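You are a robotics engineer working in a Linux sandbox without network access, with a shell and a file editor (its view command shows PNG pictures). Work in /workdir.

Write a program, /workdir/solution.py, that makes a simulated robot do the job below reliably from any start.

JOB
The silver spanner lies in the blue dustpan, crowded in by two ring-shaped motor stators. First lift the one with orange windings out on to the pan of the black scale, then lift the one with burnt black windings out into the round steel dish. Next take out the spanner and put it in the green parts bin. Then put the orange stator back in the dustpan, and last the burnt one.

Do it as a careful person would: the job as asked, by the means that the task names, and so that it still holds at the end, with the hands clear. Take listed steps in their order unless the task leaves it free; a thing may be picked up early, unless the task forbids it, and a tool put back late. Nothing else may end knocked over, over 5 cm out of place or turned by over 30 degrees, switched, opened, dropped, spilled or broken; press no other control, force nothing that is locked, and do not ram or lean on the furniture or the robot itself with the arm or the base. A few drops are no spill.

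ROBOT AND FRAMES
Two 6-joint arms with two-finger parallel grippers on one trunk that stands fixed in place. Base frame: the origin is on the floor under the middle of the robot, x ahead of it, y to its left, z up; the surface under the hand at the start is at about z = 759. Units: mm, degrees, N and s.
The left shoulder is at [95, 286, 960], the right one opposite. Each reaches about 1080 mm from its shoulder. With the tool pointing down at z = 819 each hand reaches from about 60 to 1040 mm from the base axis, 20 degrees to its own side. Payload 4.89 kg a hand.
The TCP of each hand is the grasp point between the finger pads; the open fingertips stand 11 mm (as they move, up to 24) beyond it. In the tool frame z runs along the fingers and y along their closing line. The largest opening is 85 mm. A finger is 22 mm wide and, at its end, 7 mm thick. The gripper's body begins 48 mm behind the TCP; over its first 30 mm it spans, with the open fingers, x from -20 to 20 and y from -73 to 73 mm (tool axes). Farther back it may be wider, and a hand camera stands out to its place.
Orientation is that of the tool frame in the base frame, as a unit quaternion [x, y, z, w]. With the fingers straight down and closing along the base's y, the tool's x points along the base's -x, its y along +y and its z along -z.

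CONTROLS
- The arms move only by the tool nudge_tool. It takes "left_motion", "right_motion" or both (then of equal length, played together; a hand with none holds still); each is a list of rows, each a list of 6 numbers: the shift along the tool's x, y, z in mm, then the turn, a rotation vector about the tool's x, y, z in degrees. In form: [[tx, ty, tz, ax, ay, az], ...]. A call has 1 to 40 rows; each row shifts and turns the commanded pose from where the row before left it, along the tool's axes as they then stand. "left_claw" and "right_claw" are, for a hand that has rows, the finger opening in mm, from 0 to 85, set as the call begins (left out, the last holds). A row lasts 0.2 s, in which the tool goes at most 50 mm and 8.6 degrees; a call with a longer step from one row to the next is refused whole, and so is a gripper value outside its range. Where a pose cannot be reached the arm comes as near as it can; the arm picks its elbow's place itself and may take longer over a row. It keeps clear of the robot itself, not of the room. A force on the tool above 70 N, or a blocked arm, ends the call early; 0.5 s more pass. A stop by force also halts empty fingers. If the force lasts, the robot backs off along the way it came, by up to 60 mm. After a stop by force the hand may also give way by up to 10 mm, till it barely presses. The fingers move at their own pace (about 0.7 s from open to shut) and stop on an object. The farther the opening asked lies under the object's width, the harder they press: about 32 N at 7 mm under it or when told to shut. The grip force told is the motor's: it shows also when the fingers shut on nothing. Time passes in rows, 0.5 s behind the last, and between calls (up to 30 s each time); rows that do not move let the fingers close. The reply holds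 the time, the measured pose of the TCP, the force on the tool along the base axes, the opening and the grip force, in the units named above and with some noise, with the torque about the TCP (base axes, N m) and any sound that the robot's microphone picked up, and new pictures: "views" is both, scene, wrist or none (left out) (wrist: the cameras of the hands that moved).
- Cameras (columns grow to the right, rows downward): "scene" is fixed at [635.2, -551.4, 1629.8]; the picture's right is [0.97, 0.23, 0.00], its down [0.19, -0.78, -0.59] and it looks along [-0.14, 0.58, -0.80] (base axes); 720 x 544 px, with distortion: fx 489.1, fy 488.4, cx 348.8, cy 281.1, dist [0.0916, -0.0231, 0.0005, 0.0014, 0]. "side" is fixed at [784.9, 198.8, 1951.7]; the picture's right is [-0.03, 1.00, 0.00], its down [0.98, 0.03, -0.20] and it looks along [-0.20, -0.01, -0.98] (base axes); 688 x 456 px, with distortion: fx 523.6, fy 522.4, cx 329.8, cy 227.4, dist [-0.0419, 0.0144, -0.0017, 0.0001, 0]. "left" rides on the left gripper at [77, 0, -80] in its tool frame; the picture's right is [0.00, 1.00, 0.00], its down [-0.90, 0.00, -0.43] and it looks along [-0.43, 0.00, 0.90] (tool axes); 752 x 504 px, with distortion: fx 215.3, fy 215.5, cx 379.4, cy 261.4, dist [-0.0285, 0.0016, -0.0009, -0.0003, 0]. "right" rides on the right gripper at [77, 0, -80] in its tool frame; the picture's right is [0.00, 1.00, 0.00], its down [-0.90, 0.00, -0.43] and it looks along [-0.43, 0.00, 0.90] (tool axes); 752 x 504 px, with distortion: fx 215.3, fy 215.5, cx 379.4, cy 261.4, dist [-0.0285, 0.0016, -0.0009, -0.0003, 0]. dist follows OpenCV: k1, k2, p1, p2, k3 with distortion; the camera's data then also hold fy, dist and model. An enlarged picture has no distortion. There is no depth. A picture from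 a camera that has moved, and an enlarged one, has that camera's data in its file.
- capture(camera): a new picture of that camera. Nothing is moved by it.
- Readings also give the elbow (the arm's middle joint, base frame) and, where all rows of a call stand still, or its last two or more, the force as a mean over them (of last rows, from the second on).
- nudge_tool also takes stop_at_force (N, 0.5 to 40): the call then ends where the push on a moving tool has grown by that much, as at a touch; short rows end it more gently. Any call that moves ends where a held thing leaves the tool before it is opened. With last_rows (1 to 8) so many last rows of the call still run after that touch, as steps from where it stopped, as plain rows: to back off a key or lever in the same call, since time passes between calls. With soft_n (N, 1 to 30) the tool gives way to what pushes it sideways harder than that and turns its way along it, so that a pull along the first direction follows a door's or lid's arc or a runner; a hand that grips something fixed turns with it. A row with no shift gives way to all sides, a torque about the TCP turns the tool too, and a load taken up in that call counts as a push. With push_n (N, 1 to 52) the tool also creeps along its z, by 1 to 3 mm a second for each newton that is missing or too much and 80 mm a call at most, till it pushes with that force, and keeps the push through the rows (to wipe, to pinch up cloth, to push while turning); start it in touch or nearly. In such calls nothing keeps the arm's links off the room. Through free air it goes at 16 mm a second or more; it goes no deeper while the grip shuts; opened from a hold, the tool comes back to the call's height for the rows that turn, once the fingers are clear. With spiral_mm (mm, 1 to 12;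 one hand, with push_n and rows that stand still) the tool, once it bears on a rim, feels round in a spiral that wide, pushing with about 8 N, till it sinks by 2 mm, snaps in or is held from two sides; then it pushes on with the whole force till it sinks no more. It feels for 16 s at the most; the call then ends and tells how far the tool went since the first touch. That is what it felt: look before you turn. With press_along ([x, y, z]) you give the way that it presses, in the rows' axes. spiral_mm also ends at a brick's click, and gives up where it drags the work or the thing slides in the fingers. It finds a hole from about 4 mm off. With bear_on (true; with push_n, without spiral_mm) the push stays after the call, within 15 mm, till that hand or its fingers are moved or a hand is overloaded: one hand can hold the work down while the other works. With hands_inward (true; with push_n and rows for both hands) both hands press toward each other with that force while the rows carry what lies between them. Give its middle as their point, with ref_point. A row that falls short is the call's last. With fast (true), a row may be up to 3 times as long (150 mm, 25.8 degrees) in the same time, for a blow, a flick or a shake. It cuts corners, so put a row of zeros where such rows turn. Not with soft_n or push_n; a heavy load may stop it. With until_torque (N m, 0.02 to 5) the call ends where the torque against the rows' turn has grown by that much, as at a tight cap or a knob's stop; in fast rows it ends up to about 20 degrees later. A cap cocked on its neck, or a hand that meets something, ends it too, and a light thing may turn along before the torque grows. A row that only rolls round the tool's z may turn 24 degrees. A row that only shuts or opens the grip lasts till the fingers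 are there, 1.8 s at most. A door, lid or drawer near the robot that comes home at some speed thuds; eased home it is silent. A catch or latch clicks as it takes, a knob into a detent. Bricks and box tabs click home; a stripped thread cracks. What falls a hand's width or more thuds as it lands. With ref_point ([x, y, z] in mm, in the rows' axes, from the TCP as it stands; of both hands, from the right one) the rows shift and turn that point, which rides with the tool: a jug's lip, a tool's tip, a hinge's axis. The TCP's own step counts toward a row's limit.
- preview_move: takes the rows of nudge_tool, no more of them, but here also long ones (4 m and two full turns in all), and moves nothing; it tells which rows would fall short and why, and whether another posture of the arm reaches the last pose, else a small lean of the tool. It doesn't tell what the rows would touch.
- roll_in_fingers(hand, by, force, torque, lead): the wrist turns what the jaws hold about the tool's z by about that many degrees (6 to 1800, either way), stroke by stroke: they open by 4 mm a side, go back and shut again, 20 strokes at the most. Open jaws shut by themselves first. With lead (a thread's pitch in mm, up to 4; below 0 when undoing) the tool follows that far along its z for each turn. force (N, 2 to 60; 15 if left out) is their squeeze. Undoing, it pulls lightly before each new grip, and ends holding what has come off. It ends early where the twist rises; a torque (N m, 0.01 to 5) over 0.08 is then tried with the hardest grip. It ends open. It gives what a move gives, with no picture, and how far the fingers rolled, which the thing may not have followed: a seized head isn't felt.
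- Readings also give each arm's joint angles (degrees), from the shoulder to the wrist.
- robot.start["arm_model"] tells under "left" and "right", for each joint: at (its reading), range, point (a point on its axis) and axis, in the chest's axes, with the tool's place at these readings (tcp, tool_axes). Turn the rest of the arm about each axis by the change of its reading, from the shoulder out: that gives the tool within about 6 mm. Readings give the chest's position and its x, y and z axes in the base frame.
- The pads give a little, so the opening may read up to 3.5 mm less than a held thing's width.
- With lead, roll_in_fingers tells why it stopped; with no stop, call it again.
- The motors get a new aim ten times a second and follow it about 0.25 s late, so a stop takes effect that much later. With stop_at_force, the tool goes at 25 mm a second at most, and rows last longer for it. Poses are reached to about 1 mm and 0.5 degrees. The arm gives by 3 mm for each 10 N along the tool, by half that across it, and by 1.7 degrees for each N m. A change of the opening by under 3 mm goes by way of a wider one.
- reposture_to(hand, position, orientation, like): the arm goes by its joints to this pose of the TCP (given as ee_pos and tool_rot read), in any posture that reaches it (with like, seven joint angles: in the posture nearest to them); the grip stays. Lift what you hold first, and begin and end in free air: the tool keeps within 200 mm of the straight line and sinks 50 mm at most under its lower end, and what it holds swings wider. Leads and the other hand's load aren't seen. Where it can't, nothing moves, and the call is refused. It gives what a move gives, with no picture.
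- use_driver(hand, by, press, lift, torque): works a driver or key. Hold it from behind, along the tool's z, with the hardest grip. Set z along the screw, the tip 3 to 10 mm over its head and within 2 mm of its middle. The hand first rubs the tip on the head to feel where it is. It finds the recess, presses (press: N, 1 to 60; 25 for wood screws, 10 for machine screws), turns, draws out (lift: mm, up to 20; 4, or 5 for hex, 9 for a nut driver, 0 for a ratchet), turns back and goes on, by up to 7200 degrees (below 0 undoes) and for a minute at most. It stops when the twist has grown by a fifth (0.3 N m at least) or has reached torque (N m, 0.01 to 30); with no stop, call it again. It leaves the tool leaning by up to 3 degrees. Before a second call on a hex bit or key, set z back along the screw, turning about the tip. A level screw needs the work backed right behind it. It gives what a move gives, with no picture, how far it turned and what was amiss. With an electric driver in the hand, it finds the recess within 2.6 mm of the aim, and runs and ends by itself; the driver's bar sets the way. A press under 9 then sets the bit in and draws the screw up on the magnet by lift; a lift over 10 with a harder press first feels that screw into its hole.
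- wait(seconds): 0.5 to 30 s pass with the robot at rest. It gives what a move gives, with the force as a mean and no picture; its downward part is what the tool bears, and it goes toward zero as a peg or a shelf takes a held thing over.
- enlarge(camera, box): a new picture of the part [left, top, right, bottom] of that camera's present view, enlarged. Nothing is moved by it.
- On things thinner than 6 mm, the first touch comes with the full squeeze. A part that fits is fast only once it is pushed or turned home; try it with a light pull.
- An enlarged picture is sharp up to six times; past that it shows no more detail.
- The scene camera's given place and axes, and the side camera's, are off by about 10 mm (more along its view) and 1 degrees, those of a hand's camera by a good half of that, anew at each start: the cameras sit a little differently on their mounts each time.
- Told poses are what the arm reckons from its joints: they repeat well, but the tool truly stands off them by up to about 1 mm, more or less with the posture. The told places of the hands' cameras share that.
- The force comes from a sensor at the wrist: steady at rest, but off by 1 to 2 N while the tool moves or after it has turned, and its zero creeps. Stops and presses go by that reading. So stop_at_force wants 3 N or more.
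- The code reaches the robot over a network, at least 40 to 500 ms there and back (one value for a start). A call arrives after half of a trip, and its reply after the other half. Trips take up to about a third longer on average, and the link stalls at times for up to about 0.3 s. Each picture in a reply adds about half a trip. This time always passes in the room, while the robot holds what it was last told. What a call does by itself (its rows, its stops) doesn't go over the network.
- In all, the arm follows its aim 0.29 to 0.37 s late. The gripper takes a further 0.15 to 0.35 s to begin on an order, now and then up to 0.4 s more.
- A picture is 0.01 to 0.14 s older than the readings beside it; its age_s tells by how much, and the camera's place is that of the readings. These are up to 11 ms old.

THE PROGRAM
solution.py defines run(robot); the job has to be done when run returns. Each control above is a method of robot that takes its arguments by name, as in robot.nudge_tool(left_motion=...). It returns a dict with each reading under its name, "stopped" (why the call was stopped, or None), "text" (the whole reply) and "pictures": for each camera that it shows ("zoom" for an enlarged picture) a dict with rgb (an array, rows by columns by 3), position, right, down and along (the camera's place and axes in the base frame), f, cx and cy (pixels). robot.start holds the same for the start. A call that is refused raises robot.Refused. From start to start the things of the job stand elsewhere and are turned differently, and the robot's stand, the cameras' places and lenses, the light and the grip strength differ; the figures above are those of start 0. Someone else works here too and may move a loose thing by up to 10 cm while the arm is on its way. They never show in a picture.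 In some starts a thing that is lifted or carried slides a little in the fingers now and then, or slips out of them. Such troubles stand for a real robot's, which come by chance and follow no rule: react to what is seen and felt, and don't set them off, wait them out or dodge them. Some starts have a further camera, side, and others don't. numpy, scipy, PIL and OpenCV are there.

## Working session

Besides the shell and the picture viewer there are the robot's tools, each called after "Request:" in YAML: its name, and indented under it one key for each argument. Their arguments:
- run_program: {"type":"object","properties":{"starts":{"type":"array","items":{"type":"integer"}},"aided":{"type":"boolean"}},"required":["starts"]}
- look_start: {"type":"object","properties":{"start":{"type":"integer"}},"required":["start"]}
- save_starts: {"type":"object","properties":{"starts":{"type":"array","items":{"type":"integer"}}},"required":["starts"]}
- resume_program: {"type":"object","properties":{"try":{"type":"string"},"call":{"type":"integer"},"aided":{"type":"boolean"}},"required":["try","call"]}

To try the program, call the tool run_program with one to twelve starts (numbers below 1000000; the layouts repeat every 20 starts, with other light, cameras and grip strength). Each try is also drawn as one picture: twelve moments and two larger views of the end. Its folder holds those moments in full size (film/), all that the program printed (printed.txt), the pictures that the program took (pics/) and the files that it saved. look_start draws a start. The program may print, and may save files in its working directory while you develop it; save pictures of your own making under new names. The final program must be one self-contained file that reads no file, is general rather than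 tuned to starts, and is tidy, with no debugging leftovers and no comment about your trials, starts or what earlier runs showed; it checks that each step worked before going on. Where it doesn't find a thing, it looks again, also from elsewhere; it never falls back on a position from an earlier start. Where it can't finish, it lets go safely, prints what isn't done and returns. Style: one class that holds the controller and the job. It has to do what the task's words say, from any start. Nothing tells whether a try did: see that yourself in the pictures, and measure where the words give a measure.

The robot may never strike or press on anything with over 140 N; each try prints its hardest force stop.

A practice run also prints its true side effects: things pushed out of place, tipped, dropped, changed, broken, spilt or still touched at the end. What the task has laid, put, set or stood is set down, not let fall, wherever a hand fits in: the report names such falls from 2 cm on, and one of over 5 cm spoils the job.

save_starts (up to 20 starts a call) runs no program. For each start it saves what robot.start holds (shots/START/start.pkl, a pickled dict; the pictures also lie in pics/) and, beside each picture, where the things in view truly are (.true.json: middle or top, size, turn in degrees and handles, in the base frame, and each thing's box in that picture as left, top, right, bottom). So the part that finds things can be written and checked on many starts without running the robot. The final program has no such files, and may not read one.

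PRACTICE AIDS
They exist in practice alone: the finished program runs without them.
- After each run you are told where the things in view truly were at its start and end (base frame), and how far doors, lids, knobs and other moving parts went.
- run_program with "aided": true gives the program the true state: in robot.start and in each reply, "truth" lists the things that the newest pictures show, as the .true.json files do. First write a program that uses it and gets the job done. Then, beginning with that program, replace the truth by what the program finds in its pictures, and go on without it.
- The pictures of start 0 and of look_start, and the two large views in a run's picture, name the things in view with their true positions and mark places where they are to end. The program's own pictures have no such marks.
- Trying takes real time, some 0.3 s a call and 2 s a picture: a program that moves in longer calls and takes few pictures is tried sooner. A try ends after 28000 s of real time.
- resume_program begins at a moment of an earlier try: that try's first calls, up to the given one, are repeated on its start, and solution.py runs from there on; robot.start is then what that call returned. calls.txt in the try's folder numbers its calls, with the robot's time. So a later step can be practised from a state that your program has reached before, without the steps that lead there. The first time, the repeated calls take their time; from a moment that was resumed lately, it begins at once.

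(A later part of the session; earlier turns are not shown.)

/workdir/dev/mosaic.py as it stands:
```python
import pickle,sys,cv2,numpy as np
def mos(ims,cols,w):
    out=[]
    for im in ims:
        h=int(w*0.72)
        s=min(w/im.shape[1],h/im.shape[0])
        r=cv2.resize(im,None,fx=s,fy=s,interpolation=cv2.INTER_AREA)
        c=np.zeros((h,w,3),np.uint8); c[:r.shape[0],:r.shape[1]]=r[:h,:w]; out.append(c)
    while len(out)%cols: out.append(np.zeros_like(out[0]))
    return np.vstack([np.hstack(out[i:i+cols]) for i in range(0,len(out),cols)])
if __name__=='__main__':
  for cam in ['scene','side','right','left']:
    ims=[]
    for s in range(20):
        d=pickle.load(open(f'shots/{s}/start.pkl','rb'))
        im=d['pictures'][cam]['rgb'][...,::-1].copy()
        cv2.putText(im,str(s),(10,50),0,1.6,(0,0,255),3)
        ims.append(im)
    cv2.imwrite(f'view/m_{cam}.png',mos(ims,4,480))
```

View /workdir/view/a.png

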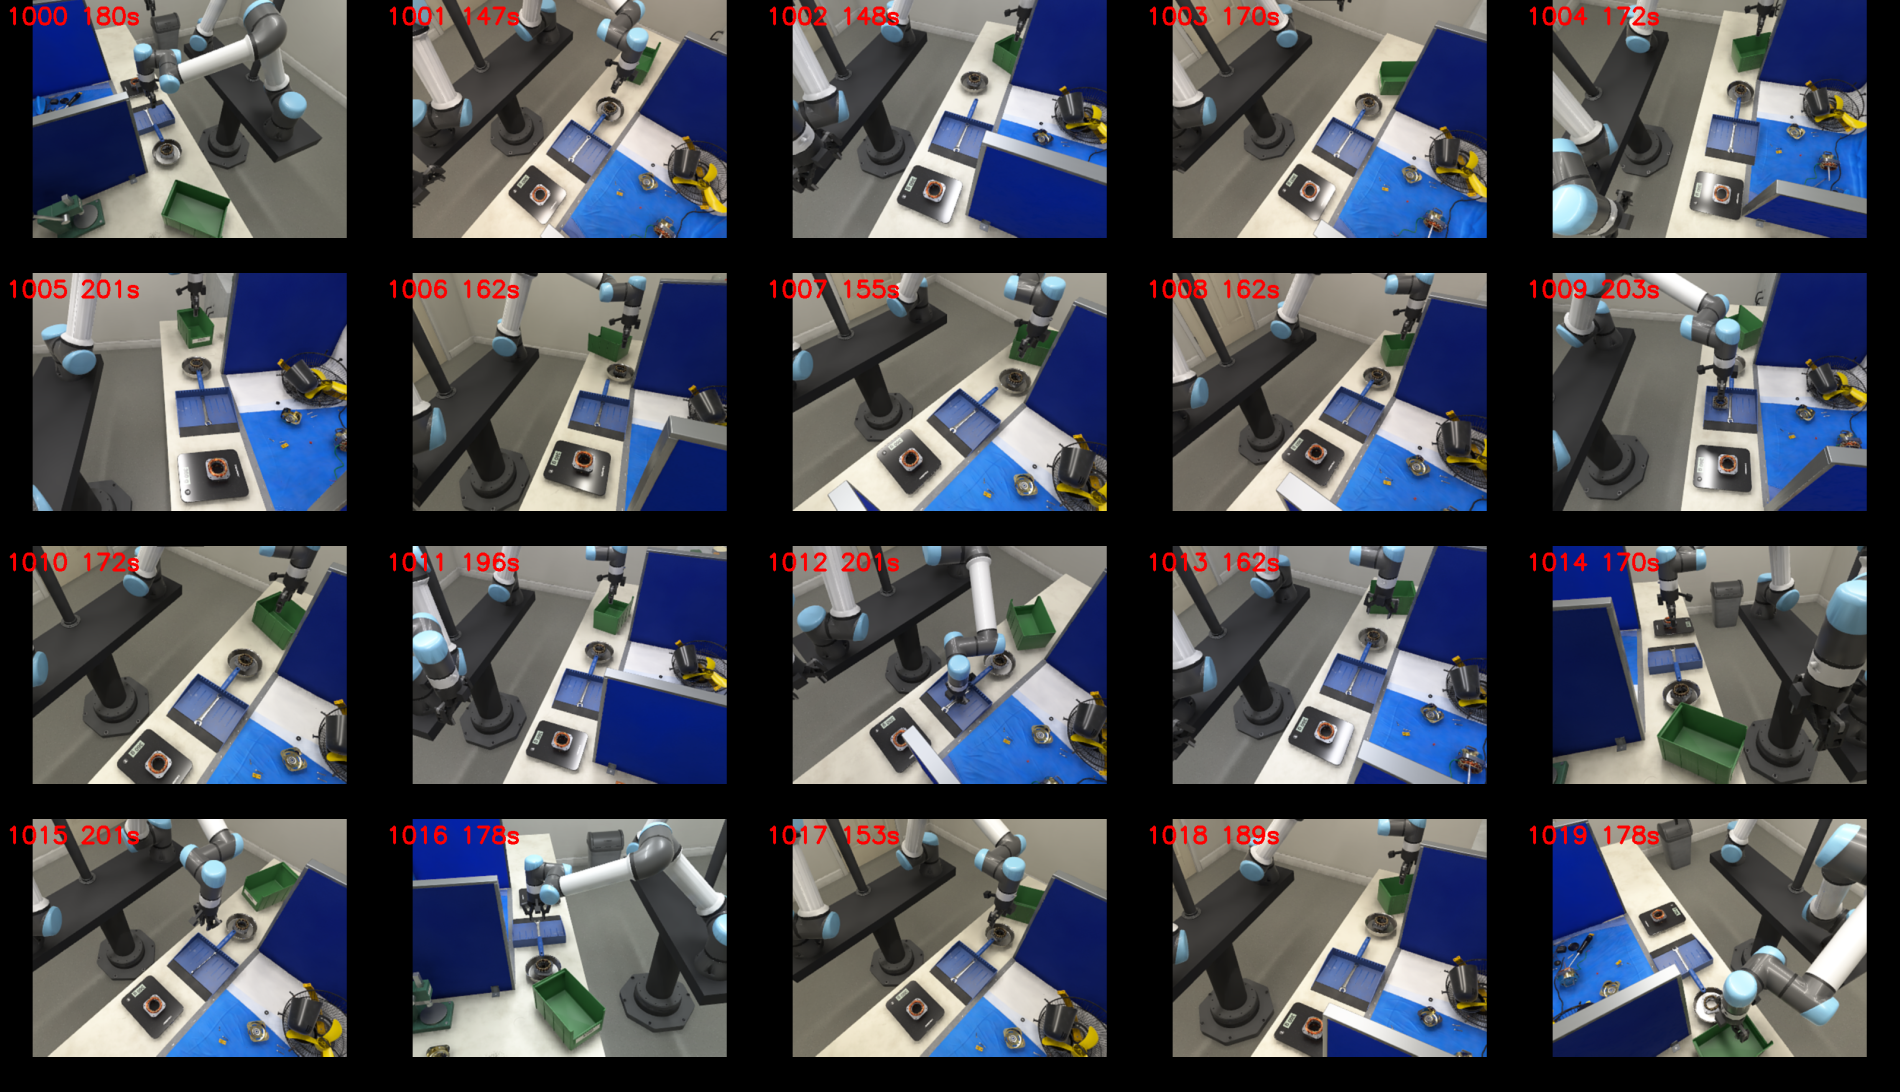

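View /workdir/runs/023_start1015/film.png

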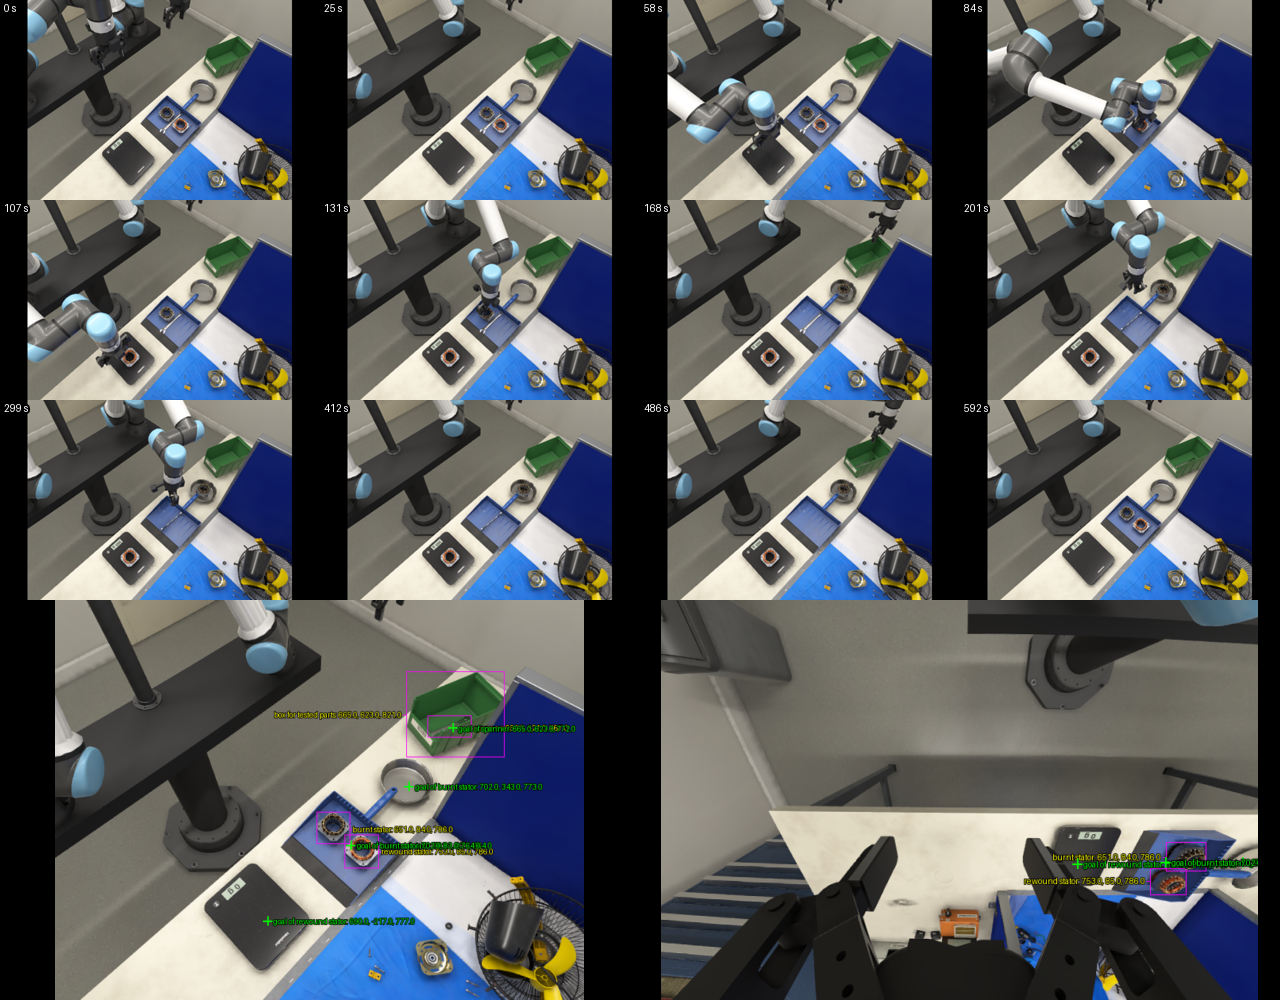

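```bash
cd /workdir; cat > /tmp/t44.py <<'E'
import sys,cv2
sys.path.insert(0,'dev')
from mosaic import mos
sel={1012:['114','120','135','143','155','163','178'],1015:['115','133','136','140','150','161','171','178','182','188','191','204','211','225'],1016:['115','131','135','139','142','147','162']}
ims=[]
for s,l in sel.items():
    for n in l:
        im=cv2.imread(f'runs/023_start{s}/pics/{n}_zoom.png'); cv2.putText(im,f'{s} {n}',(10,50),0,1.6,(0,0,255),3); ims.append(im)
cv2.imwrite('view/a.png',mos(ims,7,280))
E
python /tmp/t44.py; sed -n 100,125p runs/023_start1015/calls.txt
```

```text
100 191.6 s nudge_tool
101 193.6 s nudge_tool
102 196.4 s nudge_tool
103 198.2 s nudge_tool
104 199.8 s nudge_tool
105 201.4 s wait
106 205.2 s nudge_tool
107 205.3 s capture
108 205.6 s enlarge
109 207.6 s nudge_tool
110 207.7 s capture
111 207.9 s enlarge
112 219.7 s nudge_tool
113 219.8 s capture
114 220.1 s enlarge
115 222.1 s nudge_tool
116 222.2 s capture
117 222.4 s enlarge
118 252.8 s nudge_tool
119 252.9 s capture
120 253.1 s enlarge
121 254.9 s nudge_tool
122 255.0 s capture
123 255.2 s enlarge
124 283.3 s nudge_tool
125 283.4 s capture
```

View /workdir/view/a.png

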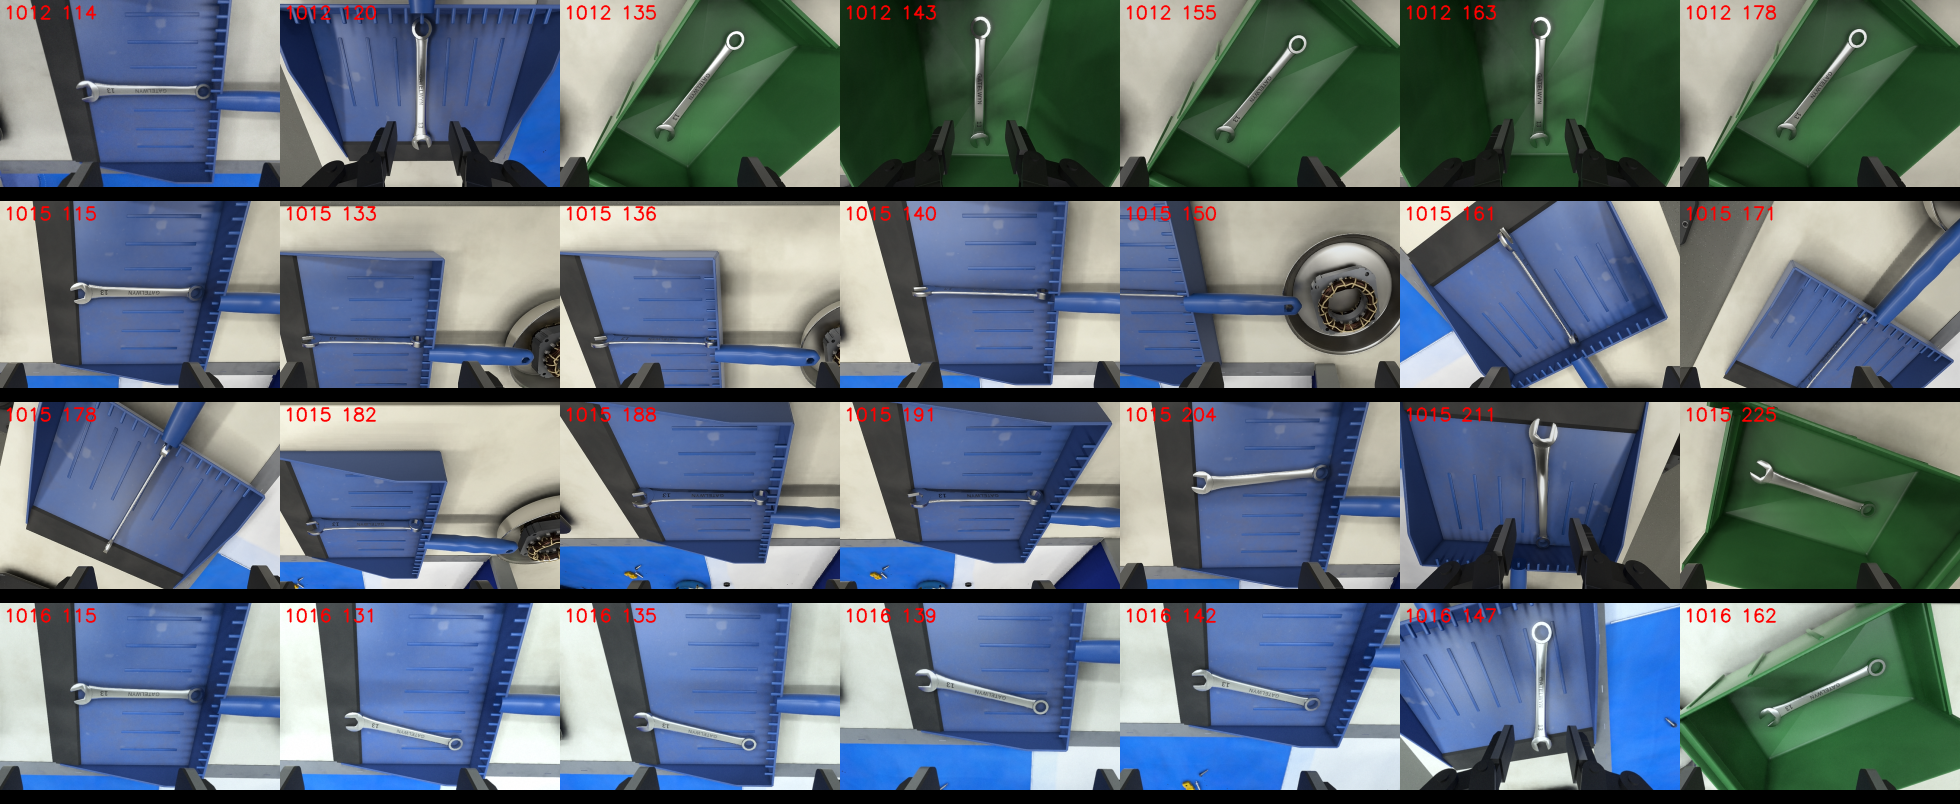

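```bash
cd /workdir; md5sum solution.py /tmp/final_v5.py runs/022_start1000/solution.py runs/023_start1019/solution.py; echo 1012; sed -n 92,156p runs/023_start1012/calls.txt | awk '{printf "%s:%s:%s ", $1,$2,substr($4,1,5)}'; echo; ls runs/023_start1012/pics | grep png | awk -F_ '$1>=118 && $1<=182' | tr '\n' ' '; echo; echo 1016; sed -n 94,112p runs/023_start1016/calls.txt | awk '{printf "%s:%s:%s ", $1,$2,substr($4,1,5)}'; echo;  ls runs/023_start1016/pics | grep png | awk -F_ '$1>=118 && $1<=135' | tr '\n' ' '
```

```text
00109dc5d113dde61ce10217b8e9db6b  solution.py
00109dc5d113dde61ce10217b8e9db6b  /tmp/final_v5.py
00109dc5d113dde61ce10217b8e9db6b  runs/022_start1000/solution.py
00109dc5d113dde61ce10217b8e9db6b  runs/023_start1019/solution.py
1012
92:178.3:enlar 93:183.4:nudge 94:184.9:previ 95:190.7:nudge 96:190.9:captu 97:191.3:enlar 98:192.9:nudge 99:197.8:nudge 100:199.0:nudge 101:201.1:nudge 102:208.0:nudge 103:208.2:captu 104:211.6:nudge 105:213.8:nudge 106:215.7:nudge 107:217.5:wait 108:220.8:nudge 109:221.0:captu 110:221.4:enlar 111:223.7:nudge 112:224.0:captu 113:224.4:enlar 114:237.7:previ 115:240.6:nudge 116:240.9:captu 117:241.3:enlar 118:242.8:nudge 119:247.7:nudge 120:248.8:nudge 121:250.8:nudge 122:253.2:nudge 123:255.3:nudge 124:257.0:nudge 125:258.8:wait 126:261.1:nudge 127:261.4:captu 128:261.8:enlar 129:264.1:nudge 130:264.3:captu 131:264.7:enlar 132:273.6:previ 133:276.7:nudge 134:276.9:captu 135:277.4:enlar 136:279.6:nudge 137:284.5:nudge 138:285.6:nudge 139:287.6:nudge 140:291.3:nudge 141:291.6:captu 142:294.6:nudge 143:298.4:nudge 144:300.3:nudge 145:302.6:nudge 146:305.0:nudge 147:305.2:captu 148:305.6:enlar 149:307.9:nudge 150:308.2:captu 151:308.6:enlar 152:312.4:nudge 153:316.1:nudge 154:316.4:captu 155:318.7:nudge 156:318.9:captu 
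119_left.png 120_zoom.png 127_left.png 134_left.png 135_zoom.png 137_left.png 138_zoom.png 142_left.png 143_zoom.png 154_left.png 155_zoom.png 158_left.png 159_zoom.png 162_left.png 163_zoom.png 170_left.png 177_left.png 178_zoom.png 180_left.png 181_zoom.png 
1016
94:174.0:previ 95:178.3:nudge 96:178.4:captu 97:178.6:enlar 98:180.5:nudge 99:185.3:nudge 100:186.3:nudge 101:188.0:nudge 102:189.8:nudge 103:191.9:nudge 104:193.5:wait 105:197.2:nudge 106:197.3:captu 107:197.5:enlar 108:199.5:nudge 109:199.6:captu 110:199.8:enlar 111:214.0:nudge 112:214.1:captu 
119_left.png 120_zoom.png 130_left.png 131_zoom.png 134_left.png 135_zoom.png 
```

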